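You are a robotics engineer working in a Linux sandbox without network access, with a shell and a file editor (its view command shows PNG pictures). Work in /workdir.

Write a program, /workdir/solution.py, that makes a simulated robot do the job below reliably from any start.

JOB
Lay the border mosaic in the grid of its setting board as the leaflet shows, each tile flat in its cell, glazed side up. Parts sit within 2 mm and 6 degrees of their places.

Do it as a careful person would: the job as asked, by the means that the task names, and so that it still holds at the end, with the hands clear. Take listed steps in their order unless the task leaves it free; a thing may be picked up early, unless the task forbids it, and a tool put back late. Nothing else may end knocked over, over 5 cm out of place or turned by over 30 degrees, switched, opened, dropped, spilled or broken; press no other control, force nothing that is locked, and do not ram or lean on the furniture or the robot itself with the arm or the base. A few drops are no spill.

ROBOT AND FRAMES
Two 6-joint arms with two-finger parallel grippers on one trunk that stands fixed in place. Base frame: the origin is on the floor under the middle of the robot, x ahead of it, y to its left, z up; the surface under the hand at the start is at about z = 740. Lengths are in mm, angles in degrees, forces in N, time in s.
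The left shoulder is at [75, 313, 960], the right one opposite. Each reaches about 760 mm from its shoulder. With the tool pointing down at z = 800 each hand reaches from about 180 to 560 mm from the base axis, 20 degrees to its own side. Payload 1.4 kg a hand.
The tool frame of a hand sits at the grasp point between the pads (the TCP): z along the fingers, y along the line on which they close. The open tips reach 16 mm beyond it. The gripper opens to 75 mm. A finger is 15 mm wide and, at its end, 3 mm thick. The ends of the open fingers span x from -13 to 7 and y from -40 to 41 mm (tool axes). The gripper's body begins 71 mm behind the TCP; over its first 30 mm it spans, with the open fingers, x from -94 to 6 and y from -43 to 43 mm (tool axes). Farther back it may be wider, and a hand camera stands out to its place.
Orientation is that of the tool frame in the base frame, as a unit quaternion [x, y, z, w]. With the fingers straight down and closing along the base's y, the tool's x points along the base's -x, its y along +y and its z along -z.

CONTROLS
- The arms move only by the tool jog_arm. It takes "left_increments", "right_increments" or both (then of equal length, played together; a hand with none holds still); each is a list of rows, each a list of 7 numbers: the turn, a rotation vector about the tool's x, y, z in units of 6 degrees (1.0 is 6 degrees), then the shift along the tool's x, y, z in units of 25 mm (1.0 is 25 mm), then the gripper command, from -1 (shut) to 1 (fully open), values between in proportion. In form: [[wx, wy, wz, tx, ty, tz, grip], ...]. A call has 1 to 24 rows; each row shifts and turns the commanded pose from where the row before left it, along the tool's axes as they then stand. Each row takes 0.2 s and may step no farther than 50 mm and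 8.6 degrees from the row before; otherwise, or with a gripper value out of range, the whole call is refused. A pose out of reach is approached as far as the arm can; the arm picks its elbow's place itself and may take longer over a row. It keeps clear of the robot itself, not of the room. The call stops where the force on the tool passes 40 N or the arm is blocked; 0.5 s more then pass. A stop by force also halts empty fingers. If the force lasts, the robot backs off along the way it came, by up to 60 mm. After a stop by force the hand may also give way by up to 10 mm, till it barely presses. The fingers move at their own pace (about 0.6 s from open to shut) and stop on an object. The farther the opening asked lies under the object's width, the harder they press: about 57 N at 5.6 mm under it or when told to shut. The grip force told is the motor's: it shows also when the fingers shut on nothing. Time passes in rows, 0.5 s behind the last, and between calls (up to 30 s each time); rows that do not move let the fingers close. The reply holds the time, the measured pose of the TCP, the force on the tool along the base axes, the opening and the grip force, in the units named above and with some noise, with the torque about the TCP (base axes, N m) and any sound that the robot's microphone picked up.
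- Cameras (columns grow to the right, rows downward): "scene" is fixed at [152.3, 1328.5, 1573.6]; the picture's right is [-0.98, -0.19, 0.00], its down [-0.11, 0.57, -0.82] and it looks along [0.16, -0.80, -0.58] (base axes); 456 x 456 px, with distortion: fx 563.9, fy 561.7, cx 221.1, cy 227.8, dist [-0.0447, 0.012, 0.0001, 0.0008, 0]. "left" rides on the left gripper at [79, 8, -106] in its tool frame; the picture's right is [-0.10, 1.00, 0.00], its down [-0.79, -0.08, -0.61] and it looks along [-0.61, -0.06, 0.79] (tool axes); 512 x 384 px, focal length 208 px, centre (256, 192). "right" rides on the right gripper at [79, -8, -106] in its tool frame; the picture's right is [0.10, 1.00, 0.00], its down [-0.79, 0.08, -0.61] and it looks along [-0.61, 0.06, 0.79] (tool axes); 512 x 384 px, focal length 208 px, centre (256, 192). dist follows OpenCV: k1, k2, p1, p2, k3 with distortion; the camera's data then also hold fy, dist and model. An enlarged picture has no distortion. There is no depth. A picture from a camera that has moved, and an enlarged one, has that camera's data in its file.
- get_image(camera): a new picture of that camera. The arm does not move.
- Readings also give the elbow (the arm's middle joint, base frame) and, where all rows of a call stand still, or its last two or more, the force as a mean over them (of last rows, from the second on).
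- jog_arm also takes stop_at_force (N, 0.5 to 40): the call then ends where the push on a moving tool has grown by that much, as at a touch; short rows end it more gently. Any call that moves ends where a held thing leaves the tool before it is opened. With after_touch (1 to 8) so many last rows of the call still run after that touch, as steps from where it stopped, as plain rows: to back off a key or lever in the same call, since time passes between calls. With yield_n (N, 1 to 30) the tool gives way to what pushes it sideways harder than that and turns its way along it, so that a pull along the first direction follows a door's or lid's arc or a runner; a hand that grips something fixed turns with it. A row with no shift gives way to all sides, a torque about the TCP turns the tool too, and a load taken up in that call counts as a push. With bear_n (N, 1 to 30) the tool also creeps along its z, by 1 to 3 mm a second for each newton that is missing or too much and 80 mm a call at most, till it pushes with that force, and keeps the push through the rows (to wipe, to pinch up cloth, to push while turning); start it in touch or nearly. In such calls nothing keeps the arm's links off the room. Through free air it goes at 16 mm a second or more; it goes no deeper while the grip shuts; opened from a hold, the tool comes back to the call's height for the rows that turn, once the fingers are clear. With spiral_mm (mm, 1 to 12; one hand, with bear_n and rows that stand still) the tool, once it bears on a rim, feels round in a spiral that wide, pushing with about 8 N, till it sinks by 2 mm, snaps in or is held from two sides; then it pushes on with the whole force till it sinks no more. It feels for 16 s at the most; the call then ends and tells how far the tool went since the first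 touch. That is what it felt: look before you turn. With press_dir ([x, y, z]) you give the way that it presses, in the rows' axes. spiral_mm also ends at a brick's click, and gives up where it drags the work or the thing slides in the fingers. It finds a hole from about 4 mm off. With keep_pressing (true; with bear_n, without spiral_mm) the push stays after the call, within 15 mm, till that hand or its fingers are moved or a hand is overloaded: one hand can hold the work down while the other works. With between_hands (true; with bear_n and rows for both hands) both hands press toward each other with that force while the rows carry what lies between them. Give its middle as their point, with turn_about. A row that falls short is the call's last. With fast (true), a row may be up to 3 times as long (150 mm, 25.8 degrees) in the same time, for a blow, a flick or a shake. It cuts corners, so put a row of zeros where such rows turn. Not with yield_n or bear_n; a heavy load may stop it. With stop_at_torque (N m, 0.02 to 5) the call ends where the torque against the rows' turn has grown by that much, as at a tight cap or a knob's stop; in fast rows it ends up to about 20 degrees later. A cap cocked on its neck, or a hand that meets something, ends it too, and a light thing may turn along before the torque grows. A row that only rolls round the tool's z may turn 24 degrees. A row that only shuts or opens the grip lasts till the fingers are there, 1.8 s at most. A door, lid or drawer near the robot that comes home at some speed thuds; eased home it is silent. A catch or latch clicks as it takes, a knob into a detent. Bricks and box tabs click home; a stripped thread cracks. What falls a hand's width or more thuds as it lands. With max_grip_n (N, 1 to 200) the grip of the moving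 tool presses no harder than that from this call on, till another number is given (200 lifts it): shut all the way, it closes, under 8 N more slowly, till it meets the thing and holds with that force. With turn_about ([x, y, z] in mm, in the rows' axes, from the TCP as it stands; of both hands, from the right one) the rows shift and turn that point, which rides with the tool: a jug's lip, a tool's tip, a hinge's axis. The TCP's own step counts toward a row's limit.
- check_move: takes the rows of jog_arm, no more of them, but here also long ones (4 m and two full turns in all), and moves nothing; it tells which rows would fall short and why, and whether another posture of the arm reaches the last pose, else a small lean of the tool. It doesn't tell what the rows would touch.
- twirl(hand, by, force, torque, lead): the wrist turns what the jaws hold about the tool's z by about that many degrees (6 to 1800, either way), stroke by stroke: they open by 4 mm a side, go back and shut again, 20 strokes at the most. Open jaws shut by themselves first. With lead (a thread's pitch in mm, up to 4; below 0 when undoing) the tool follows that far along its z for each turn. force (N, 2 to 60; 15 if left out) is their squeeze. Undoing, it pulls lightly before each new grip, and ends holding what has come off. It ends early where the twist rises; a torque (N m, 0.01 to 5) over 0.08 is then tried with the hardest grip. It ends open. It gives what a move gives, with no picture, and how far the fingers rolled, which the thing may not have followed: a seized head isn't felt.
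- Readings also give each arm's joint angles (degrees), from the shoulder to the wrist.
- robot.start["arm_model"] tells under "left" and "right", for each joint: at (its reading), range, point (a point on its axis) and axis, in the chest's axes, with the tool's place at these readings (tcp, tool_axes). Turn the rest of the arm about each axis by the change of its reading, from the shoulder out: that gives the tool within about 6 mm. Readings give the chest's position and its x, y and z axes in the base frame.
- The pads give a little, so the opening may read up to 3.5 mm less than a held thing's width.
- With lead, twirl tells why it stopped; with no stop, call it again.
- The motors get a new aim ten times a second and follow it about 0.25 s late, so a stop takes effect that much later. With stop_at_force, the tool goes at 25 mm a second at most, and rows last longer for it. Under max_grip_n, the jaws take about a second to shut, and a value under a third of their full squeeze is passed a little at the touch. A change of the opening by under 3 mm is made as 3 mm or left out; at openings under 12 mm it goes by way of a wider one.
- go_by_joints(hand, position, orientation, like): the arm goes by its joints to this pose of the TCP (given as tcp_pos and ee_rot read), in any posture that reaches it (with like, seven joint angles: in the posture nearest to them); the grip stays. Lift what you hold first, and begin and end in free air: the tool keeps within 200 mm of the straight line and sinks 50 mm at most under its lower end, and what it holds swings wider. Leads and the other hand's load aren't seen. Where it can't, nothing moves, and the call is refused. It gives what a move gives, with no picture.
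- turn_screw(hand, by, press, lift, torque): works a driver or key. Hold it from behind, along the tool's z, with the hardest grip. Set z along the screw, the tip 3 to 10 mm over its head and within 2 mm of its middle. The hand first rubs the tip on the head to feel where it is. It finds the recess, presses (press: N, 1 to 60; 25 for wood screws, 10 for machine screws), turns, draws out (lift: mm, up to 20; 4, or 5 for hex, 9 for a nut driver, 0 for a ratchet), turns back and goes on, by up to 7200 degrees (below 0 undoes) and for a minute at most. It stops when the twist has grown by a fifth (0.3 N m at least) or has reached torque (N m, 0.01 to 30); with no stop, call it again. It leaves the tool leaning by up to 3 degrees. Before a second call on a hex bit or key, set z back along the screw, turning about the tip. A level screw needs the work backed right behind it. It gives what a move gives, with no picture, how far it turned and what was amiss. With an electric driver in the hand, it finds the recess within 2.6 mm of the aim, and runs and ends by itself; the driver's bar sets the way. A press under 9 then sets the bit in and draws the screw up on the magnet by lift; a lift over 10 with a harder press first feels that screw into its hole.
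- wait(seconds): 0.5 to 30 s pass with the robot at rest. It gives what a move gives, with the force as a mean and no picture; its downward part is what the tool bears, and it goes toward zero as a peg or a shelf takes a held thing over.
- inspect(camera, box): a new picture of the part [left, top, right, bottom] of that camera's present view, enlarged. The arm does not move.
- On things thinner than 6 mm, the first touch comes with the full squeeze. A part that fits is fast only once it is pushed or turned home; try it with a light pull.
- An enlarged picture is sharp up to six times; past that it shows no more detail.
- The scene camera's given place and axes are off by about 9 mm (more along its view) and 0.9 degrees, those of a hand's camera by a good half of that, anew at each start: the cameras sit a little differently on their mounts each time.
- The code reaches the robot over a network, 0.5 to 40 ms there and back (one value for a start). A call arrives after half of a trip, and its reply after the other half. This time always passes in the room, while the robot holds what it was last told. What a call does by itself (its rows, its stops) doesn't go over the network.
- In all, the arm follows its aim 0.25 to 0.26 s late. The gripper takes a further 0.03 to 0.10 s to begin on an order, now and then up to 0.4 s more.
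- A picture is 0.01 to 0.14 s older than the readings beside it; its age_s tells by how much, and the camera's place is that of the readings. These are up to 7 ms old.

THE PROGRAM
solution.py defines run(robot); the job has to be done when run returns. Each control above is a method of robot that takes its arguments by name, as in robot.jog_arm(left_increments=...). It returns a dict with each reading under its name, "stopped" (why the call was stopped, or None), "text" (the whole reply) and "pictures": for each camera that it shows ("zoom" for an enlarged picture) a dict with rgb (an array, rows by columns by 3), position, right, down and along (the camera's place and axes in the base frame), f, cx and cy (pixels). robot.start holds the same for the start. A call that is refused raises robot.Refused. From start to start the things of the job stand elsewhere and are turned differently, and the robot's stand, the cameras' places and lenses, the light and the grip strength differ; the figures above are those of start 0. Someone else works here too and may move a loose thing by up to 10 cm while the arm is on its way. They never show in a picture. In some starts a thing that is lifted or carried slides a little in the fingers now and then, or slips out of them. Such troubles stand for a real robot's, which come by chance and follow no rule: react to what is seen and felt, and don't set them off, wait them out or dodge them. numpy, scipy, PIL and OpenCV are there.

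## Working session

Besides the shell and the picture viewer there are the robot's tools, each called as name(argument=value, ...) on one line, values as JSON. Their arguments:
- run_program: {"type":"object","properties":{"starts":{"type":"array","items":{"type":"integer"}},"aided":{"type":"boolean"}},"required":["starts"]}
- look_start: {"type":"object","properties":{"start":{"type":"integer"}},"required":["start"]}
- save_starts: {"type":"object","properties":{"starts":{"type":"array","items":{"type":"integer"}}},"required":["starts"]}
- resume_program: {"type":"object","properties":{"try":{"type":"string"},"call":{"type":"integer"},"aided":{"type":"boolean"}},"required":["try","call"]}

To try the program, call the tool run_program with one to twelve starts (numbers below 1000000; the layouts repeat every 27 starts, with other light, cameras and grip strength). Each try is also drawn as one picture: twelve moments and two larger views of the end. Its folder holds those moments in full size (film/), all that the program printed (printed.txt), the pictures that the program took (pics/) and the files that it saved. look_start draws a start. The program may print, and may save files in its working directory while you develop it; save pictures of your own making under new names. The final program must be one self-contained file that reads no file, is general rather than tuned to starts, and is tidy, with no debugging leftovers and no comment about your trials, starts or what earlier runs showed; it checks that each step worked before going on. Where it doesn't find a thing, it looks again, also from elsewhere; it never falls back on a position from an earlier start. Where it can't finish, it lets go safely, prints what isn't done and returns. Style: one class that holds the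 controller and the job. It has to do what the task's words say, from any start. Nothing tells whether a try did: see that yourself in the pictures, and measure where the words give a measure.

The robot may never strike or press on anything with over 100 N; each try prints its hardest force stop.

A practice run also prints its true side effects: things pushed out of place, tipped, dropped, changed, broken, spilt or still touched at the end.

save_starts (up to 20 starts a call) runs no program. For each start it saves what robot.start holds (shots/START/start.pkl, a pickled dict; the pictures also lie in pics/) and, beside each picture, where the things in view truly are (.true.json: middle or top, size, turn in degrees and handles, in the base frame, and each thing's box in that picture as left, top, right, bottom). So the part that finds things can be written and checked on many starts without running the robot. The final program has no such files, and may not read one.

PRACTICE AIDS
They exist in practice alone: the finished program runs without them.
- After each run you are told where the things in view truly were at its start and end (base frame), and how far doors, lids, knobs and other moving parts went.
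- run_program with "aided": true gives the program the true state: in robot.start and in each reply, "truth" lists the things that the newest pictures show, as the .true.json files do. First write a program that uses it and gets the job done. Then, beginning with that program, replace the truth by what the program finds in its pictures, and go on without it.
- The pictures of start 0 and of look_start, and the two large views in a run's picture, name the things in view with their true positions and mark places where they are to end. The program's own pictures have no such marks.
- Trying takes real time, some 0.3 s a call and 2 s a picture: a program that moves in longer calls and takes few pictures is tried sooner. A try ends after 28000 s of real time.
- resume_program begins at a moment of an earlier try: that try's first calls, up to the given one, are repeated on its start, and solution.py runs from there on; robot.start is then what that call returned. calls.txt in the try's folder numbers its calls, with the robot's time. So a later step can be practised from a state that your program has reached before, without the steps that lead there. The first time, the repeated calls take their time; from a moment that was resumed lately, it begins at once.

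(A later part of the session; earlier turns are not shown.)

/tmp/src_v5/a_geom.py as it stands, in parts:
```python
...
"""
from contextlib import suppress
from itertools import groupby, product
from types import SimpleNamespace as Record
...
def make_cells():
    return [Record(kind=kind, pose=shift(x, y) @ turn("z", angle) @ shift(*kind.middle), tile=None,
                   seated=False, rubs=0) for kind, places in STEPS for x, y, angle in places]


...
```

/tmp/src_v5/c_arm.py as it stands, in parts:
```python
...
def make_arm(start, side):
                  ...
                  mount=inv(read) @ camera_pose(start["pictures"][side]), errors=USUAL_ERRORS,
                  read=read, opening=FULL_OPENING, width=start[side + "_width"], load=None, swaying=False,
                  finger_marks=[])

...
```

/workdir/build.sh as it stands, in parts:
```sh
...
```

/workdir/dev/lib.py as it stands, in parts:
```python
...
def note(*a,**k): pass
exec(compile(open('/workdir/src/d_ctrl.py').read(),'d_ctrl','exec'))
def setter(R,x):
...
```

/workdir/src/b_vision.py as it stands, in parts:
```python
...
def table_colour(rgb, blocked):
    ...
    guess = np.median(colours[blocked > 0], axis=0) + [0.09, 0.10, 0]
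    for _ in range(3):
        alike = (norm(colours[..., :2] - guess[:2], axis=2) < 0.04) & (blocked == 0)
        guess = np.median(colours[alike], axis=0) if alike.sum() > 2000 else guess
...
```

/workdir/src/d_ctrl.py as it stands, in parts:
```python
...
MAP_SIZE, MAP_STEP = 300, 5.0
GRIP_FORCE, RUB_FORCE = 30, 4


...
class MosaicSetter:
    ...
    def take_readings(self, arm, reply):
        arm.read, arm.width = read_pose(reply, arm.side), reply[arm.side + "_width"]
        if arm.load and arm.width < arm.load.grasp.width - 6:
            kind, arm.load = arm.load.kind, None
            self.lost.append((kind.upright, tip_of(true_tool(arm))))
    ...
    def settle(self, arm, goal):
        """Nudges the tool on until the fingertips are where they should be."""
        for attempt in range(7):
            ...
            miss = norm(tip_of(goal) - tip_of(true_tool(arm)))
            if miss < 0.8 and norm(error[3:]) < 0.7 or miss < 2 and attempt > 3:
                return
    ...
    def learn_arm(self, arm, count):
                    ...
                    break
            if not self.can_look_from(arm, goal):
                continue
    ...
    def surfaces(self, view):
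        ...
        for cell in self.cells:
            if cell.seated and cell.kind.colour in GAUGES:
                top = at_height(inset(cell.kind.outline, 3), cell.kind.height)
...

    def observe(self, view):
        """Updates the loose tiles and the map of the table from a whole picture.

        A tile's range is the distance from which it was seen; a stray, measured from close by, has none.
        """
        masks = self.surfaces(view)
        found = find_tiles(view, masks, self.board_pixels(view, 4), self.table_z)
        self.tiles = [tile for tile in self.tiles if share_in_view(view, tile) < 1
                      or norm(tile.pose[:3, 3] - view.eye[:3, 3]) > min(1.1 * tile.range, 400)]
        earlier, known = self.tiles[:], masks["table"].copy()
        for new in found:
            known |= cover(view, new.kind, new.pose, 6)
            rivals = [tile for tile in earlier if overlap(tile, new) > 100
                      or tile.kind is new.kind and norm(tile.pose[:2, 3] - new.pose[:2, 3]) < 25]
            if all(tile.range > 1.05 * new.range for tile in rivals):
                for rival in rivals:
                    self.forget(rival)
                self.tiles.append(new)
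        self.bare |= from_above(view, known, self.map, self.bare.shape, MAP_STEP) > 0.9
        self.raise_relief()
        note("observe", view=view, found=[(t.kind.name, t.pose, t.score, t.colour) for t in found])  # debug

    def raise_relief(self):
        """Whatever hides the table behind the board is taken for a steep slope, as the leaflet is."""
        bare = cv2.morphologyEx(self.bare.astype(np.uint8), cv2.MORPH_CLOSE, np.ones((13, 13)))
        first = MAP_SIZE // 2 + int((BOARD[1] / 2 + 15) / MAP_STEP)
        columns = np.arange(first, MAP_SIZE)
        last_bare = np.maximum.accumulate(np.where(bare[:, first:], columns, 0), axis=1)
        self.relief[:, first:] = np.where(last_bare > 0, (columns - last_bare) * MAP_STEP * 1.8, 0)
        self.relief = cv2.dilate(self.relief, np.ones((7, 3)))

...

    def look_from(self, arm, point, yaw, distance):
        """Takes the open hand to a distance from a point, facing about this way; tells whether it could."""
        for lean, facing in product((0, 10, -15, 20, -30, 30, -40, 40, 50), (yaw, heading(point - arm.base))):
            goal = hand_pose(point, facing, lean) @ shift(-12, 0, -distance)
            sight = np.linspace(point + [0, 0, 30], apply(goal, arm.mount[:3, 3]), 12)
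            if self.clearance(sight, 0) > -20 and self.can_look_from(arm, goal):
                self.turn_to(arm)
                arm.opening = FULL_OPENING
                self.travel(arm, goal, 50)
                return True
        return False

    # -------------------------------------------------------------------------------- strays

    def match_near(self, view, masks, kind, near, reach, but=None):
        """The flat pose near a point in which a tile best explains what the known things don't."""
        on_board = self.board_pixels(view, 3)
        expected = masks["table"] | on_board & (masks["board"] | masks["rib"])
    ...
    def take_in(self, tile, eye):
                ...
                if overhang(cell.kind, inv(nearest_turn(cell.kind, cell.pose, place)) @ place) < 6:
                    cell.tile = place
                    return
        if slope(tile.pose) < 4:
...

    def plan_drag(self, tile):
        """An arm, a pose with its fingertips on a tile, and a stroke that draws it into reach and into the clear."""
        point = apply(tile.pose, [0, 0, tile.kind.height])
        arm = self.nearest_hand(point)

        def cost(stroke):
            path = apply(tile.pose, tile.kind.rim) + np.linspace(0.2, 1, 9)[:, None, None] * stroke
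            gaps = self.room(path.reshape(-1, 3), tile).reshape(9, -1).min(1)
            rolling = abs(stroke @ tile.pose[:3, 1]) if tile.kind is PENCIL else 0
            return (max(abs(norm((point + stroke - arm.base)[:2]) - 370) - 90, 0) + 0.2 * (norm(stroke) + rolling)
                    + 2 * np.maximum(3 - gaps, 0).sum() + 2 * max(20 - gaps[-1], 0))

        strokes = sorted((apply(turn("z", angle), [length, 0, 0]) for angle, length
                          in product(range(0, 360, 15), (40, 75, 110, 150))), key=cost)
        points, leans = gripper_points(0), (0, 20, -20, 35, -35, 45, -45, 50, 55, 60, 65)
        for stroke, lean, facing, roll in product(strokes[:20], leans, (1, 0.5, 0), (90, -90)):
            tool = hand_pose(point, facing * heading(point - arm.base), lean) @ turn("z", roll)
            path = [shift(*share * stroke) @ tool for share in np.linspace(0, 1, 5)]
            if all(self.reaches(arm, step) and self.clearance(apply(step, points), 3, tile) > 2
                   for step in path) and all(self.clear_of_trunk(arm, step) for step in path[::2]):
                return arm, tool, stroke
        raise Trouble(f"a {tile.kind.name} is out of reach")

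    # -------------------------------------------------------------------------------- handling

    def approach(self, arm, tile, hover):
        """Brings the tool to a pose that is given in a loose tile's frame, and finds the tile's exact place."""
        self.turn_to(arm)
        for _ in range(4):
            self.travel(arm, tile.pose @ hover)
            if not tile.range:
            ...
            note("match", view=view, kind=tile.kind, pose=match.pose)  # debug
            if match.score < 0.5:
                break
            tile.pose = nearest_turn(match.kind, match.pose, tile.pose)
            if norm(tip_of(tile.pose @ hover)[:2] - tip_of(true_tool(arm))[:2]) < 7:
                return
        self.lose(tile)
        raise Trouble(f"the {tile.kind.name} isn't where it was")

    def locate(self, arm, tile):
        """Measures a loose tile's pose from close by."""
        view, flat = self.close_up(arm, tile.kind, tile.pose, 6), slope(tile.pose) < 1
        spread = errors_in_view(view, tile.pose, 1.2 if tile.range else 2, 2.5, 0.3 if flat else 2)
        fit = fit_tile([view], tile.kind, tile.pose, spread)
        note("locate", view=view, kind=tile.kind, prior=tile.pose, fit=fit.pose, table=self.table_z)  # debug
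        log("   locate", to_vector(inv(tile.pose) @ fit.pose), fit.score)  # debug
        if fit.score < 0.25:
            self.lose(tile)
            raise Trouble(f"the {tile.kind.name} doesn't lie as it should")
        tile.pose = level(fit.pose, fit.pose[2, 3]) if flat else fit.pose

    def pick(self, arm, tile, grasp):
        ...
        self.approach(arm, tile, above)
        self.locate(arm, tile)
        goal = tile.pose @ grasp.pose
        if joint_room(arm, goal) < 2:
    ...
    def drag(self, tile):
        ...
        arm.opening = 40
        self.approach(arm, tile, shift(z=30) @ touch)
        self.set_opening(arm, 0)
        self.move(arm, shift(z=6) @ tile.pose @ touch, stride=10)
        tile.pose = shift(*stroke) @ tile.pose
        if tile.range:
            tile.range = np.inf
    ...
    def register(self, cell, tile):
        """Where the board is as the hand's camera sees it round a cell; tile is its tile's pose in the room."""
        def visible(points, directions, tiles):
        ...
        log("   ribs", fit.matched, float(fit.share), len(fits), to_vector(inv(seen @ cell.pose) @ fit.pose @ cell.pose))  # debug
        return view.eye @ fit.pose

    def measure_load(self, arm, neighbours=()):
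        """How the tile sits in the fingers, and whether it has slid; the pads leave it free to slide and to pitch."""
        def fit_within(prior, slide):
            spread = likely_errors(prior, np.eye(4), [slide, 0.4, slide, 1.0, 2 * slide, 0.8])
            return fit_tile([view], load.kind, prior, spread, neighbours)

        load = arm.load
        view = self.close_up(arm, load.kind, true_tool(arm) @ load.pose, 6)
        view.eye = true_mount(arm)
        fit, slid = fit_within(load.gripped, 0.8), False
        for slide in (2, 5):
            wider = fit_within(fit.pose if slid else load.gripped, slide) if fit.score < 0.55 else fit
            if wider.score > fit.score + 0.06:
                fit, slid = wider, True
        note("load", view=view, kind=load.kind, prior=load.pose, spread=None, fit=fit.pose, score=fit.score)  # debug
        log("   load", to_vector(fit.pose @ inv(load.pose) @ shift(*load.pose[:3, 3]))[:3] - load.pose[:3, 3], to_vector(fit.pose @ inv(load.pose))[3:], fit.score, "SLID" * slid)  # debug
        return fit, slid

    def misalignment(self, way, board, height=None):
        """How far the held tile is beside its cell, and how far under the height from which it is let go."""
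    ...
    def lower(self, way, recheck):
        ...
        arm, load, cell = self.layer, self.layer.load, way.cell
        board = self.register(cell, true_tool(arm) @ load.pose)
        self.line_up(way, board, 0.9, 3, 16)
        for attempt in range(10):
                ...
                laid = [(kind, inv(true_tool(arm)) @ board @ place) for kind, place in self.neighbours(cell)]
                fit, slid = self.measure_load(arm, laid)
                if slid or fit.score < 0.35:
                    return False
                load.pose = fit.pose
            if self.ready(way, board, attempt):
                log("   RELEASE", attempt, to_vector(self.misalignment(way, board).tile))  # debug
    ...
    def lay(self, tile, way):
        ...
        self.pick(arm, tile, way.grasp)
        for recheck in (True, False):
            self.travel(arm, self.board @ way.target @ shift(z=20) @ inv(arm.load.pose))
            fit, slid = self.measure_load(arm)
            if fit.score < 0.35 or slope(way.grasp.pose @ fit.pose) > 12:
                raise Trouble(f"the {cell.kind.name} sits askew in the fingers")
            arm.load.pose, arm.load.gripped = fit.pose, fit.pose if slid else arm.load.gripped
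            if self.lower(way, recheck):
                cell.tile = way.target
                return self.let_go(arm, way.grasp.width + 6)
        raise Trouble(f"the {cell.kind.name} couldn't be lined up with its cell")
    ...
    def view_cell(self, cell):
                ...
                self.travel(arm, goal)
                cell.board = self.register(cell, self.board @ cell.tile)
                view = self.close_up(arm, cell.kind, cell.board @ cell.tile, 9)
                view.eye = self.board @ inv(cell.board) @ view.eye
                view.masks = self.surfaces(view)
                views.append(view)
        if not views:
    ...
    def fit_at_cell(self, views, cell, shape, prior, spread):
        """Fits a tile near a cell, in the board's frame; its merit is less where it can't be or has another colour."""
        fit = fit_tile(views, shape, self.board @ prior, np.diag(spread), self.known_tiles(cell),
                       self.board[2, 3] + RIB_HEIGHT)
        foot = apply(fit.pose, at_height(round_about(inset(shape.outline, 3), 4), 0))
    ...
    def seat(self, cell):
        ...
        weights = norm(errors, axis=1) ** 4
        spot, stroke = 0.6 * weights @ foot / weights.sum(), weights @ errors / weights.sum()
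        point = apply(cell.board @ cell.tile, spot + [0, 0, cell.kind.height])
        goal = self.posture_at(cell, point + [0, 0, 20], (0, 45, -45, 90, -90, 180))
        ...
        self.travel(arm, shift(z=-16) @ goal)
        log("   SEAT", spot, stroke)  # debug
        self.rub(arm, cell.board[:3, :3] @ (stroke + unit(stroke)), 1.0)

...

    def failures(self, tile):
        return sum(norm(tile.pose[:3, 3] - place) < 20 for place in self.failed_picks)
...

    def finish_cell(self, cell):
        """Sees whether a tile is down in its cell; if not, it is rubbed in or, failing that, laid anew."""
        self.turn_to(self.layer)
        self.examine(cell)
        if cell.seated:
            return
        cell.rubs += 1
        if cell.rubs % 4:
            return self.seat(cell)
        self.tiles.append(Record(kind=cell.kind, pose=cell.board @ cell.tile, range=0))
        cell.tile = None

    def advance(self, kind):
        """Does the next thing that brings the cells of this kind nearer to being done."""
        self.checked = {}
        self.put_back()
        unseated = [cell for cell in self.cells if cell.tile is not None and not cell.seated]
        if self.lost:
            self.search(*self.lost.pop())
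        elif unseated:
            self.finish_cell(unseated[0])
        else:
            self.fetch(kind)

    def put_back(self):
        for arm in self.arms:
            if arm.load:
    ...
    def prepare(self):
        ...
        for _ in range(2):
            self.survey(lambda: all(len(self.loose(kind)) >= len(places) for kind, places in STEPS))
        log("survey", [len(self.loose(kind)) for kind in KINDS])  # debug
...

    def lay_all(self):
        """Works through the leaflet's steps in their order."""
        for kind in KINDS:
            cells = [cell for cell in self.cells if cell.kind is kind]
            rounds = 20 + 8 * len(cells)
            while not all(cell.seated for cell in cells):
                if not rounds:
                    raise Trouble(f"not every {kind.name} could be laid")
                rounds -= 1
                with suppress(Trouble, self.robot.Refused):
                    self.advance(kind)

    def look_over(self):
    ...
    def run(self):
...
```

```bash
cd /workdir && cat > /tmp/e2.py <<'EOF'
exec(open('dev/ed.py').read())
with F('src/a_geom.py') as f:
    f.rep("seated=False, rubs=0) for kind","seated=False, handled=False, rubs=0) for kind")
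    f.rep("from contextlib import suppress\n","from collections import Counter\nfrom contextlib import suppress\n")
    f.rep('''tile=None,
                   seated=False, handled=False, rubs=0) for kind, places in STEPS for x, y, angle in places]''','''tile=None,
                   seated=False, handled=False, rubs=0) for kind, places in STEPS for x, y, angle in places]''')
with F('src/c_arm.py') as f:
    f.rep("load=None, swaying=False,\n                  finger_marks=[])","load=None, swaying=False,\n                  push=0, finger_marks=[])")
with F('src/d_ctrl.py') as f:
    f.rep('''GRIP_FORCE, RUB_FORCE = 30, 4
''','''GRIP_FORCE, RUB_FORCE, LANDING_FORCE = 30, 4, 15
ROUNDS_FOR_A_STEP = 50

# How far a tile at a cell may be from a guess at its pose.
TIGHT, LOOSE, WIDE_OPEN = [0.4, 0.4, 0.6, 0.6, 0.6, 0.8], [1.2, 1.2, 1.5, 3, 3, 2], [2.5, 2.5, 2, 4, 4, 4]
''')
    f.rep('''reply[arm.side + "_width"]
        if arm.load and''','''reply[arm.side + "_width"]
        arm.push = reply[arm.side + "_contact_force"][2]
        if arm.load and''')
    f.rep('''"""Nudges the tool on until the fingertips are where they should be."""''','''"""Nudges the tool on until the fingertips are where they should be, or have landed on something."""''')
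    f.rep("or miss < 2 and attempt > 3:","or miss < 2 and attempt > 3 or arm.push > LANDING_FORCE:")
    f.swap('observe','''
    def observe(self, view):
        """Updates the loose tiles and the map of the table from a whole picture.

        A tile's range is the distance from which it was seen; a stray, measured from close by, has none.
        """
        def rivals(tile, new):
            return overlap(tile, new) > 100 or tile.kind is new.kind and norm(tile.pose[:2, 3] - new.pose[:2, 3]) < 25

        def outdated(tile):
            if share_in_view(view, tile) < 1 or norm(tile.pose[:3, 3] - view.eye[:3, 3]) > min(1.1 * tile.range, 400):
                return False
            body = cover(view, tile.kind, tile.pose, 0)
            return masks["table"][body].mean() > 0.5 or any(rivals(tile, new) for new in found)

        masks = self.surfaces(view)
        found = find_tiles(view, masks, self.board_pixels(view, 4), self.table_z)
        self.tiles = [tile for tile in self.tiles if not outdated(tile)]
        earlier, known = self.tiles[:], masks["table"].copy()
        for new in found:
            known |= cover(view, new.kind, new.pose, 6)
            others = [tile for tile in earlier if rivals(tile, new)]
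            if all(tile.range > 1.05 * new.range for tile in others):
                for tile in others:
                    self.forget(tile)
                self.tiles.append(new)
        self.bare |= from_above(view, known, self.map, self.bare.shape, MAP_STEP) > 0.9
        self.raise_relief()
        note("observe", view=view, found=[(t.kind.name, t.pose, t.score, t.colour) for t in found])  # debug
''')
    f.swap('look_from','''
    def look_from(self, arm, point, yaw, distance):
        """Takes the open hand to a distance from a point, facing about this way; tells whether it could.

        A hand that has to lean far is rolled, since glaze loses its colour in a grazing view.
        """
        leans, facings = (0, 10, -15, 20, -30, 30, -40, 40, 50), (yaw, heading(point - arm.base))
        for lean, facing, roll in product(leans, facings, (90, -90)):
            goal = hand_pose(point, facing, lean) @ turn("z", roll * (lean > 20)) @ shift(-12, 0, -distance)
            sight = np.linspace(point + [0, 0, 30], apply(goal, arm.mount[:3, 3]), 12)
            if self.clearance(sight, 0) > -20 and self.can_look_from(arm, goal):
                self.turn_to(arm)
                arm.opening = FULL_OPENING
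                self.travel(arm, goal, 50)
                return True
        return False
''')
    f.rep('''                    cell.tile = place
                    return''','''                    cell.tile, cell.handled = place, True
                    return''')
    f.swap('plan_drag','''
    def plan_drag(self, tile):
        """An arm, a pose with its fingertips on a tile, and a stroke that draws it into reach and into the clear.

        Where the hand leans too far for its pads to touch the tile's top, the fingers hook over its edge.
        """
        def cost(stroke):
            gaps = self.room((rim + np.linspace(0.2, 1, 9)[:, None, None] * stroke).reshape(-1, 3), tile)
            gaps, rolling = gaps.reshape(9, -1).min(1), abs(stroke @ tile.pose[:3, 1]) * (tile.kind is PENCIL)
            return (max(abs(norm((top + stroke - arm.base)[:2]) - 370) - 90, 0) + 0.2 * (norm(stroke) + rolling)
                    + 2 * np.maximum(3 - gaps, 0).sum() + 2 * max(20 - gaps[-1], 0))

        face = tile.pose @ shift(z=tile.kind.height)
        top, rim, points = face[:3, 3], apply(face, tile.kind.rim), gripper_points(0)
        arm = self.nearest_hand(top)
        spots = apply(face, at_height(0.6 * round_about(inset(tile.kind.outline, 4), 2), 0))
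        touches = list(product([top, *spots[np.argsort(norm(spots - arm.base, axis=1))]], (0, 20, -20, 35, -35)))
        strokes = (apply(turn("z", angle), [length, 0, 0]) for angle, length
                   in product(range(0, 360, 15), (40, 75, 110, 150)))
        for stroke in sorted(strokes, key=cost)[:20]:
            hooks = list(product([rim[(unit(top - rim) @ stroke).argmax()]], (45, -45, 50, 55, 60, 65)))
            for (spot, lean), facing, roll in product(touches + hooks, (1, 0.5, 0), (90, -90)):
                tool = hand_pose(spot, facing * heading(top - arm.base), lean) @ turn("z", roll)
                path = [shift(*share * stroke) @ tool for share in np.linspace(0, 1, 5)]
                if all(self.reaches(arm, step) and self.clearance(apply(step, points), 3, tile) > 2
                       for step in path) and all(self.clear_of_trunk(arm, step) for step in path[::2]):
                    return arm, tool, stroke
        raise Trouble(f"a {tile.kind.name} is out of reach")
''')
    f.rep('''            if match.score < 0.5:
                break
            tile.pose = nearest_turn(match.kind, match.pose, tile.pose)
            if norm(tip_of(tile.pose @ hover)[:2] - tip_of(true_tool(arm))[:2]) < 7:
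                return
        self.lose(tile)
        raise Trouble(f"the {tile.kind.name} isn't where it was")
''','''            if match.score < 0.5:
                self.lose(tile)
                raise Trouble(f"the {tile.kind.name} isn't where it was")
            tile.pose = nearest_turn(match.kind, match.pose, tile.pose)
            if norm(tip_of(tile.pose @ hover)[:2] - tip_of(true_tool(arm))[:2]) < 7:
                return
''')
    f.rep('''        for _ in range(4):
            self.travel(arm, tile.pose @ hover)''','''        for _ in range(3):
            self.travel(arm, tile.pose @ hover)''')
    f.swap('locate','''
    def locate(self, arm, tile):
        """Measures a loose tile's pose from close by, and tells whether its edges showed well enough for that."""
        view, flat = self.close_up(arm, tile.kind, tile.pose, 6), slope(tile.pose) < 1
        spread = errors_in_view(view, tile.pose, 1.2 if tile.range else 2, 2.5, 0.3 if flat else 2)
        fit = fit_with_ends([view], tile.kind, tile.pose, spread, 20)
        note("locate", view=view, kind=tile.kind, prior=tile.pose, fit=fit.pose, table=self.table_z)  # debug
        log("   locate", to_vector(inv(tile.pose) @ fit.pose), fit.score)  # debug
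        if fit.score > 0.25:
            tile.pose = level(fit.pose, fit.pose[2, 3]) if flat else fit.pose
        return fit.score > 0.25
''')
    f.rep('''        self.locate(arm, tile)
        goal =''','''        if not self.locate(arm, tile):
            self.lose(tile)
            raise Trouble(f"the {tile.kind.name} doesn't lie as it should")
        goal =''')
    f.rep('''        self.approach(arm, tile, shift(z=30) @ touch)
        self.set_opening(arm, 0)
        self.move(arm, shift(z=6) @ tile.pose @ touch, stride=10)
''','''        self.approach(arm, tile, shift(z=30) @ touch)
        self.locate(arm, tile)
        self.set_opening(arm, 0)
        self.move(arm, shift(z=6) @ tile.pose @ touch, stride=10)
''')
    f.rep('''        """Where the board is as the hand's camera sees it round a cell; tile is its tile's pose in the room."""''','''        """A view round a cell, with the board's pose as it shows there; tile is its tile's pose in the room."""''')
    f.rep('''        return view.eye @ fit.pose
''','''        view.board = view.eye @ fit.pose
        return view
''')
    f.rep('''        board = self.register(cell, true_tool(arm) @ load.pose)
        self.line_up(way, board, 0.9''','''        board = self.register(cell, true_tool(arm) @ load.pose).board
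        self.line_up(way, board, 0.9''')
    f.rep('''            board = self.register(cell, true_tool(arm) @ load.pose)
            if recheck''','''            board = self.register(cell, true_tool(arm) @ load.pose).board
            if recheck''')
    f.swap('measure_load','''
    def measure_load(self, arm, neighbours=()):
        """How the tile sits in the fingers, and whether it has slid; the pads leave it free to slide and to pitch."""
        def fit_within(prior, slide):
            spread = likely_errors(prior, np.eye(4), [slide, 0.4, slide, 1.0, 2 * slide, 0.8])
            return fit_with_ends([view], load.kind, prior, spread, 12, neighbours)

        load = arm.load
        view = self.close_up(arm, load.kind, true_tool(arm) @ load.pose, 6)
        view.eye = true_mount(arm)
        fit = fit_within(load.gripped, 0.8)
        for slide in (2, 5):
            wider = fit_within(fit.pose if fit.slid else load.pose, slide) if fit.score < 0.55 else fit
            if wider.score > fit.score + 0.06:
                fit, wider.slid = wider, True
        note("load", view=view, kind=load.kind, prior=load.pose, spread=None, fit=fit.pose, score=fit.score)  # debug
        log("   load", to_vector(fit.pose @ inv(load.pose) @ shift(*load.pose[:3, 3]))[:3] - load.pose[:3, 3], to_vector(fit.pose @ inv(load.pose))[3:], fit.score, "SLID" * fit.slid)  # debug
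        return fit
''')
    f.rep('''                fit, slid = self.measure_load(arm, laid)
                if slid or fit.score < 0.35:
                    return False
                load.pose = fit.pose
''','''                fit = self.measure_load(arm, laid)
                load.pose = fit.pose if fit.score > 0.35 else load.pose
                if fit.slid or fit.score < 0.35:
                    return False
''')
    f.rep('''        for recheck in (True, False):''','''        for recheck in (True, True, False):''')
    f.rep("            fit, slid = self.measure_load(arm)\n","            fit = self.measure_load(arm)\n")
    f.rep("fit.pose if slid else arm.load.gripped","fit.pose if fit.slid else arm.load.gripped")
    f.rep("                cell.tile = way.target\n","                cell.tile, cell.handled = way.target, True\n")
    f.rep('''                cell.board = self.register(cell, self.board @ cell.tile)
                view = self.close_up(arm, cell.kind, cell.board @ cell.tile, 9)
                view.eye = self.board @ inv(cell.board) @ view.eye
                view.masks = self.surfaces(view)
''','''                around = self.register(cell, self.board @ cell.tile)
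                cell.board = around.board
                view = self.close_up(arm, cell.kind, cell.board @ cell.tile, 9)
                view.eye, around.eye = (self.board @ inv(cell.board) @ eye for eye in (view.eye, around.eye))
                view.masks, view.around = self.surfaces(view), around
''')
    f.rep('''        fit = fit_tile(views, shape, self.board @ prior, np.diag(spread), self.known_tiles(cell),
                       self.board[2, 3] + RIB_HEIGHT)''','''        fit = fit_with_ends(views, shape, self.board @ prior, np.diag(spread), 20, self.known_tiles(cell),
                            self.board[2, 3] + RIB_HEIGHT)''')
    f.swap('examine','''
    def examine(self, cell, views):
        """Measures how the tile at a cell lies, and whether it is down in its cell."""
        def best_of(guesses):
            return max((self.fit_at_cell(views, cell, *guess) for guess in guesses), key=lambda fit: fit.merit)

        kind, target = cell.kind, nearest_turn(cell.kind, cell.pose, cell.tile)
        fit = best_of([(kind, target, TIGHT), (kind, target @ shift(z=1.5), LOOSE), (kind, cell.tile, WIDE_OPEN)]
                      + [(kind, target @ perch, LOOSE) for perch in perches(kind)]
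                      + [(kind.shapes[1], target @ turn("z", angle), LOOSE) for angle in (0, 180) if kind is PENCIL])
        if fit.merit < 0.42 and cell.handled:
            fit = best_of([(fit.kind, fit.pose, WIDE_OPEN)] + [(kind, cell.tile @ shift(*move), WIDE_OPEN) for move
                                                               in product(range(-10, 11, 5), range(-10, 11, 5), (3, 9))])
        note("examine", views=views, kind=kind, prior=cell.tile, fit=fit.pose, shape=fit.kind, cell=cell.pose, laid=[(k.name, t) for k, t in self.neighbours(cell)], board=self.board, colour=self.layer.table_colour)  # debug
        log("LAID" if cell.handled else "AGAIN", fit.kind.name, to_vector(inv(target) @ fit.pose), apply(fit.pose, fit.kind.foot)[:, 2], float(fit.merit))  # debug
        if fit.merit < (0.36 if cell.handled else 0.25):
            cell.tile = None
            self.lost.append((kind, apply(self.board, cell.pose[:3, 3])))
            raise Trouble(f"the {kind.name} isn't at its cell")
        if fit.kind is not kind:
            cell.tile = None
            self.tiles.append(Record(kind=fit.kind, pose=cell.board @ fit.pose, range=0))
            raise Trouble(f"the {kind.name} has fallen on its side")
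        off, play = inv(target) @ fit.pose, 0.6 if cell.handled and not cell.rubs else 1.6
        cell.seated = apply(off, kind.foot)[:, 2].max() < play and overhang(kind, off) < 2.2
        cell.tile = target @ shift(*0.8 * np.clip(off[:2, 3], -0.5, 0.5), -SETTLING) if cell.seated else fit.pose

    def looks_perched(self, cell, views):
        """Whether a tile that was down in its cell now seems rather to lie on a rib."""
        def fit(prior, spread):
            return fit_tile(views, cell.kind, self.board @ prior, np.diag(spread), self.known_tiles(cell), crest)

        crest, down = self.board[2, 3] + RIB_HEIGHT, cell.tile @ shift(z=SETTLING)
        rivals = [fit(down @ perch, LOOSE) for perch in perches(cell.kind)]
        scores = [rival.score for rival in rivals if apply(rival.pose, cell.kind.foot)[:, 2].max() > crest - 2.4]
        return max(scores, default=0) > fit(cell.tile, TIGHT).score + 0.08

    def check_neighbours(self, cell, views):
        """The tiles beside one that has been handled are in doubt again if they seem to have been shoved."""
        for other in self.cells:
            if other.seated and other is not cell and other.kind is not PENCIL:
                if outside(cell.kind.outline, cell.pose, apply(other.tile, other.kind.rim)).min() < 6:
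                    other.seated = not self.looks_perched(other, [view.around for view in views])
                    if not other.seated: log("DOUBT", other.kind.name, other.tile[:2, 3])  # debug
''')
    f.rep('''        spot, stroke = 0.6 * weights @ foot / weights.sum(), weights @ errors / weights.sum()
''','''        spot, error = 0.6 * weights @ foot / weights.sum(), weights @ errors / weights.sum()
''')
    f.rep('''        log("   SEAT", spot, stroke)  # debug
        self.rub(arm, cell.board[:3, :3] @ (stroke + unit(stroke)), 1.0)''','''        log("   SEAT", spot, error)  # debug
        cell.handled = True
        self.rub(arm, cell.board[:3, :3] @ unit(error) * min(norm(error) + 1, 12), 1.0)''')
    f.swap('finish_cell','''
    def finish_cell(self, cell):
        """Sees whether a tile is down in its cell; if not, it is rubbed in or, failing that, laid anew."""
        self.turn_to(self.layer)
        views = self.view_cell(cell)
        self.examine(cell, views)
        if cell.handled:
            self.check_neighbours(cell, views)
        cell.handled = False
        if cell.seated:
            return
        cell.rubs += 1
        if cell.rubs % 4:
            return self.seat(cell)
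        self.tiles.append(Record(kind=cell.kind, pose=cell.board @ cell.tile, range=0))
        cell.tile = None
''')
    f.swap('advance','''
    def advance(self, kind):
        """Does the next thing that brings the cells of this kind nearer to being done."""
        self.checked = {}
        self.put_back()
        trails = [i for i, (sought, _) in enumerate(self.lost) if self.lacks(sought)]
        unseated = [cell for cell in self.cells if cell.tile is not None and not cell.seated]
        if trails:
            self.search(*self.lost.pop(trails[-1]))
        elif unseated:
            self.finish_cell(min(unseated, key=lambda cell: not cell.handled))
        else:
            self.fetch(kind)
''')
    f.rep('''    def failures(self, tile):''','''    def lacks(self, kind):
        return len(self.loose(kind)) < sum(cell.kind is kind and cell.tile is None for cell in self.cells)

    def failures(self, tile):''')
    f.rep("lambda: all(len(self.loose(kind)) >= len(places) for kind, places in STEPS))","lambda: not any(self.lacks(kind) for kind in KINDS))")
    f.swap('lay_all','''
    def lay_all(self):
        """Works through the leaflet's steps in their order, until every tile is seen to be down in its cell."""
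        rounds = Counter()
        while not all(cell.seated for cell in self.cells):
            kind = next(cell.kind for cell in self.cells if not cell.seated)
            rounds[kind.name] += 1
            if rounds[kind.name] > ROUNDS_FOR_A_STEP:
                raise Trouble(f"not every {kind.name} could be laid")
            with suppress(Trouble, self.robot.Refused):
                self.advance(kind)
''')
    f.swap('look_over','''
    def look_over(self):
        """Examines every cell of the finished mosaic once more, and mends what has been shoved since."""
        for cell in self.cells:
            cell.seated = False
        self.lay_all()
''')
    f.rep('''            self.look_over()
            self.lay_all()
''','''            self.look_over()
''')
EOF
python3 /tmp/e2.py && ./build.sh dev/full.py && cat dev/t34.py
```

```text
exec(open('/workdir/dev/lib.py').read())
R=Run(sys.argv[1]);ims=[]
for x in R.get('examine'):
    if str(x['n']) in sys.argv[2:]:
        for d in x['views']:
            v=R.view(d);im=bright(v.rgb);draw_tile(im,v,K[x['shape']],inv(v.eye)@x['board']@x['fit']);ims.append(label(im,(x['n'],x['shape'])))
grid(ims,2)
```

```bash
cd /workdir && python3 - <<'EOF'
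exec(open('dev/ed.py').read())
with F('src/d_ctrl.py') as f:
    f.rep("if cell.seated and cell.kind.colour in GAUGES:","if cell.tile is not None and cell.kind.colour in GAUGES:")
EOF
cat > dev/t44.py <<'EOF'
exec(open('/workdir/dev/lib.py').read())
def log(*a): print('   ',*[f'{x:.2f}' if isinstance(x,float) else x for x in a],flush=True) if a[0] in SHOW else None
for name in sys.argv[1:]:
    R=Run(name);regs=[];mp=R.get('map')
    for x in R.get('register','examine'):
        if x['tag']=='register':
            if x['ribs'] is not None: regs.append(x)
            continue
        if x['n']>2450: break
        m=setter(R,dict(board=x['board'],map=shift(),relief=np.zeros((MAP_SIZE,MAP_SIZE)),cells=[None]*20,tiles=[],colours=[x['colour']]*2))
        for k,t in x['laid']:
            c=min([c for c in m.cells if c.kind is K[k]],key=lambda c:norm(c.pose[:3,3]-t[:3,3]));c.tile=t;c.seated=True
        cell=min(m.cells,key=lambda c:norm(c.pose-x['cell']));cell.tile=x['prior'];cell.handled=True;cell.board=m.board
        views=[R.view(d) for d in x['views']]
        for v,g in zip(views,regs[-len(views):]):
            v.masks=m.surfaces(v);v.around=R.view(g);v.around.eye=m.board@inv(g['ribs'])
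        SHOW=('LAID','DOUBT');t0=time.process_time()
        if cell.kind is PENCIL:
            print(name,x['n'],'was',x['shape'],to_vector(inv(nearest_turn(cell.kind,cell.pose,x['fit']))@x['fit']))
            try: m.examine(cell,views)
            except Trouble as e: print(e);continue
        else: cell.tile=x['fit'];print(name,x['n'],cell.kind.name)
        m.check_neighbours(cell,views)
EOF
export OMP_NUM_THREADS=1; (python3 dev/t44.py 024_start12 022_start10 > /tmp/a.txt 2>&1 & python3 dev/t44.py 024_start4 023_start4 023_start0 > /tmp/b.txt 2>&1; wait); grep -B1 "^ \|fallen\|isn\|Error" /tmp/a.txt /tmp/b.txt -h | grep -v "^--" | cut -c1-150; cat /tmp/a.txt /tmp/b.txt | grep -c start
```

```text
024_start12 1880 narrow bar
    DOUBT narrow bar [112.41   0.4 ]
024_start12 1895 narrow bar
    DOUBT narrow bar [112.41   0.4 ]
024_start12 2071 was pencil [-3.6   0.36  1.39  0.67  1.75  0.29]
    LAID pencil [-3.6   0.37  1.39  0.69  1.75  0.29] [ 3.42 -0.79 -0.65  3.56] 0.62
    DOUBT narrow bar [-28.64   0.21]
    DOUBT narrow bar [-9.9  -0.17]
024_start12 2086 was pencil [ 0.6   0.07 -1.21  0.51 -0.26 -0.01]
    LAID pencil [ 0.6   0.07 -1.22  0.51 -0.26 -0.01] [-1.58 -0.96 -0.85 -1.47] 0.63
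024_start12 2234 was pencil [-3.77 -0.09  1.52  0.45  1.79  0.  ]
    LAID pencil [-3.77 -0.06  1.52  0.6   1.79  0.  ] [ 3.61 -0.69 -0.57  3.74] 0.58
    DOUBT wide bar [13.54  0.09]
024_start12 2249 was pencil [ 0.56 -0.21 -0.6   0.18  0.03 -0.1 ]
    LAID pencil [ 0.56 -0.21 -0.6   0.18  0.03 -0.1 ] [-0.59 -0.66 -0.62 -0.55] 0.60
024_start12 2326 was pencil [ 0.22 -0.59 -0.9  -0.13  0.13 -0.15]
    LAID pencil [ 0.22 -0.59 -0.9  -0.13  0.13 -0.15] [-0.72 -1.04 -1.07 -0.75] 0.59
    DOUBT wide bar [13.54  0.09]
    DOUBT narrow bar [-9.9  -0.17]
    DOUBT narrow bar [112.41   0.4 ]
024_start12 2414 was pencil [ 1.87 -0.27  2.01  0.98  1.81  0.11]
    LAID pencil [-10.38  -0.29   2.4    0.99   1.77   0.1 ] [4.43 0.16 0.37 4.64] 0.65
    DOUBT yellow corner [89.01 19.42]
024_start12 2429 was pencil [-10.78  -8.88   2.94   0.79  -0.97 -10.87]
    LAID pencil [-22.27  -6.7    2.68   0.55  -1.21 -10.93] [1.23 4.   4.14 1.37] 0.58
    DOUBT narrow bar [-9.9  -0.17]
    DOUBT narrow bar [112.41   0.4 ]
024_start12 2446 was pencil [ 2.63 -3.3   5.74  4.41 -0.7  -0.17]
    LAID pencil [-20.58  -7.05  14.86  10.71  -0.93  -0.12] [12.64 14.84 17.07 14.87] 0.35
the pencil isn't at its cell
Traceback (most recent call last):
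  File "/workdir/dev/t44.py", line 10, in <module>
    m=setter(R,dict(board=x['board'],map=shift(),relief=np.zeros((MAP_SIZE,MAP_SIZE)),cells=[None]*20,tiles=[],colours=[x['colour']]*2))
                          ~^^^^^^^^^
KeyError: 'board'
024_start4 1945 was pencil [-0.08 -0.53 -0.96  0.09  0.19 -0.1 ]
    LAID pencil [-0.08 -0.53 -0.96  0.09  0.19 -0.1 ] [-0.73 -1.2  -1.18 -0.72] 0.58
024_start4 2000 was pencil [-0.04 -0.3  -0.09 -0.18  0.01  0.23]
    LAID pencil [-0.04 -0.3  -0.09 -0.18  0.01  0.23] [-0.06 -0.08 -0.11 -0.1 ] 0.58
024_start4 2050 was pencil [ 0.07  0.33 -0.89 -0.17 -0.15 -0.18]
    LAID pencil [ 0.07  0.33 -0.89 -0.17 -0.15 -0.18] [-1.06 -0.69 -0.72 -1.09] 0.61
    DOUBT narrow bar [-9.29 -0.02]
024_start4 2115 was pencil [-2.47 -0.65  1.48 -0.22 -1.66 -0.79]
    LAID pencil [ 9.6  -0.76  1.79 -0.06 -1.57 -0.75] [-0.09  3.68  3.67 -0.11] 0.52
    DOUBT narrow bar [131.39   0.23]
024_start4 2132 was pencil [-1.32  0.45  1.61  0.55 -2.05  0.19]
    LAID pencil [ 7.15  0.27  1.92 -0.25 -2.05  0.16] [-0.53  4.42  4.37 -0.58] 0.51
    DOUBT narrow bar [-9.29 -0.02]
024_start4 2147 was pencil [-1.43 -0.3   1.26 -0.12 -1.69  0.11]
    LAID pencil [ 7.32 -0.17  1.48  0.26 -1.62  0.17] [-0.49  3.41  3.46 -0.44] 0.55
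    DOUBT narrow bar [-9.29 -0.02]
    DOUBT narrow bar [112.75   0.01]
024_start4 2166 was pencil [ 0.28 -0.01 -0.26 -0.42  0.05 -0.08]
    LAID pencil [ 0.28 -0.01 -0.26 -0.42  0.05 -0.08] [-0.16 -0.27 -0.36 -0.25] 0.54
    DOUBT narrow bar [-9.29 -0.02]
Traceback (most recent call last):
  File "/workdir/dev/t44.py", line 10, in <module>
    m=setter(R,dict(board=x['board'],map=shift(),relief=np.zeros((MAP_SIZE,MAP_SIZE)),cells=[None]*20,tiles=[],colours=[x['colour']]*2))
                          ~^^^^^^^^^
KeyError: 'board'
58
```

```bash
cd /workdir && cat > dev/full.py <<'EOF'
def main(robot):
    with_drops(lambda kind:0,0,3000);full(robot)
EOF
./build.sh dev/full.py; export OMP_NUM_THREADS=1; time python3 dev/sim.py 12,10,4 "[0]"
```

```text
023_start12 0 ok  F 12 D 4 lean>0 3 lean>20 0 cpu 20
022_start10 0 ok  F 7 D 0 lean>0 4 lean>20 0 cpu 13
015_start4 0 ok  F 8 D 2 lean>0 4 lean>20 0 cpu 14
real	0m49.830s
user	0m49.667s
sys	0m0.095s
```

run_program(starts=[12,11], aided=true)

```text
start 12: the program ran to its end; ended at 2790 s after 2458 calls; force stops 0; side effects: none; picture: runs/025_start12/film.png
truly, at the start (base frame, mm): wide bar tile middle [350.0, 182.0, 745.0], turned 6.0 degrees; lozenge tile middle [686.0, -117.0, 745.0], turned -9.0 degrees; narrow bar tile middle [551.0, 556.0, 745.0], turned 169.0 degrees; narrow bar tile middle [421.0, -192.0, 745.0], turned -165.0 degrees; corner tile middle [358.0, -182.0, 745.0], turned 48.0 degrees; corner tile middle [462.0, -328.0, 745.0], turned 64.0 degrees; corner tile middle [470.0, 361.0, 745.0], turned -130.0 degrees; corner tile middle [694.0, 380.0, 745.0], turned 6.0 degrees; pencil tile middle [569.0, -99.0, 747.0], turned -93.0 degrees; pencil tile middle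 [576.0, 85.0, 747.0], turned -73.0 degrees; wide bar tile middle [530.0, 460.0, 745.0], turned -2.0 degrees; lozenge tile middle [729.0, 463.0, 745.0], turned 101.0 degrees; narrow bar tile middle [509.0, -100.0, 745.0], turned -56.0 degrees; narrow bar tile middle [487.0, -221.0, 745.0], turned -138.0 degrees; corner tile middle [368.0, 562.0, 745.0], turned 24.0 degrees; corner tile middle [348.0, 397.0, 745.0], turned -148.0 degrees
truly, at the end (base frame, mm): wide bar tile middle [457.0, 277.0, 767.0], turned -90.0 degrees; lozenge tile middle [457.0, 226.0, 767.0], turned 90.0 degrees; narrow bar tile middle [457.0, 179.0, 767.0], turned 90.0 degrees; corner tile middle [475.0, 104.0, 767.0], turned -90.0 degrees; corner tile middle [441.0, 66.0, 767.0], turned 90.0 degrees; corner tile middle [475.0, 66.0, 767.0], turned -90.0 degrees; pencil tile middle [417.0, 80.0, 769.0], turned -90.0 degrees; pencil tile middle [498.0, 221.0, 769.0], turned -90.0 degrees; wide bar tile middle [458.0, 137.0, 767.0], turned -90.0 degrees; lozenge tile middle [458.0, 86.0, 767.0], turned -90.0 degrees; narrow bar tile middle [457.0, 37.0, 767.0], turned -90.0 degrees; narrow bar tile middle [457.0, 160.0, 767.0], turned 90.0 degrees; corner tile middle [440.0, 206.0, 767.0], turned 90.0 degrees; corner tile middle [474.0, 206.0, 767.0], turned -89.0 degrees; corner tile middle [441.0, 104.0, 767.0], turned 90.0 degrees; pencil tile middle [417.0, 221.0, 769.0], turned -90.0 degrees
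The mosaic is laid: every tile was seen to be down in its cell.
{'TILE': 38, 'FERRY': 10, 'DRAG': 7, 'RELEASE': 21, 'SEAT': 19, 'TROUBLE': 2, 'slipped': 0, 'SEARCH': 2, 'DOUBT': 9}
calls 2458 sim 2789.9 real 3846 cpu 407

start 11: the program ran to its end; ended at 1624 s after 2187 calls; force stops 0; side effects: none; picture: runs/025_start11/film.png
truly, at the start (base frame, mm): wide bar tile middle [263.0, -158.0, 745.0], turned -13.0 degrees; lozenge tile middle [568.0, -224.0, 745.0], turned 169.0 degrees; narrow bar tile middle [305.0, 364.0, 745.0], turned 164.0 degrees; narrow bar tile middle [420.0, -228.0, 745.0], turned -177.0 degrees; corner tile middle [402.0, -147.0, 745.0], turned 133.0 degrees; corner tile middle [569.0, -46.0, 745.0], turned -34.0 degrees; corner tile middle [407.0, 388.0, 745.0], turned -73.0 degrees; corner tile middle [440.0, 456.0, 745.0], turned -36.0 degrees; pencil tile middle [632.0, 103.0, 747.0], turned -72.0 degrees; pencil tile middle [554.0, 90.0, 747.0], turned 91.0 degrees; wide bar tile middle [449.0, 544.0, 745.0], turned -158.0 degrees; lozenge tile middle [558.0, 318.0, 745.0], turned -82.0 degrees; narrow bar tile middle [276.0, 220.0, 745.0], turned 44.0 degrees; narrow bar tile middle [521.0, -152.0, 745.0], turned -97.0 degrees; corner tile middle [541.0, 665.0, 745.0], turned 94.0 degrees; corner tile middle [319.0, 489.0, 745.0], turned -137.0 degrees
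truly, at the end (base frame, mm): wide bar tile middle [408.0, 136.0, 767.0], turned 90.0 degrees; lozenge tile middle [408.0, 86.0, 767.0], turned -90.0 degrees; narrow bar tile middle [408.0, 178.0, 767.0], turned -90.0 degrees; narrow bar tile middle [408.0, 159.0, 767.0], turned 90.0 degrees; corner tile middle [425.0, 246.0, 767.0], turned -90.0 degrees; corner tile middle [425.0, 104.0, 767.0], turned -90.0 degrees; corner tile middle [425.0, 207.0, 767.0], turned -90.0 degrees; corner tile middle [391.0, 105.0, 767.0], turned 90.0 degrees; pencil tile middle [449.0, 80.0, 769.0], turned 90.0 degrees; pencil tile middle [367.0, 220.0, 769.0], turned -90.0 degrees; wide bar tile middle [408.0, 277.0, 767.0], turned 90.0 degrees; lozenge tile middle [408.0, 226.0, 767.0], turned -90.0 degrees; narrow bar tile middle [408.0, 19.0, 767.0], turned 90.0 degrees; narrow bar tile middle [408.0, 38.0, 767.0], turned -91.0 degrees; corner tile middle [391.0, 66.0, 767.0], turned 90.0 degrees; corner tile middle [391.0, 206.0, 767.0], turned 90.0 degrees
The mosaic is laid: every tile was seen to be down in its cell.
{'TILE': 29, 'FERRY': 9, 'DRAG': 0, 'RELEASE': 20, 'SEAT': 5, 'TROUBLE': 2, 'slipped': 0, 'SEARCH': 1, 'DOUBT': 2}
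calls 2187 sim 1624.3 real 2306 cpu 270
```

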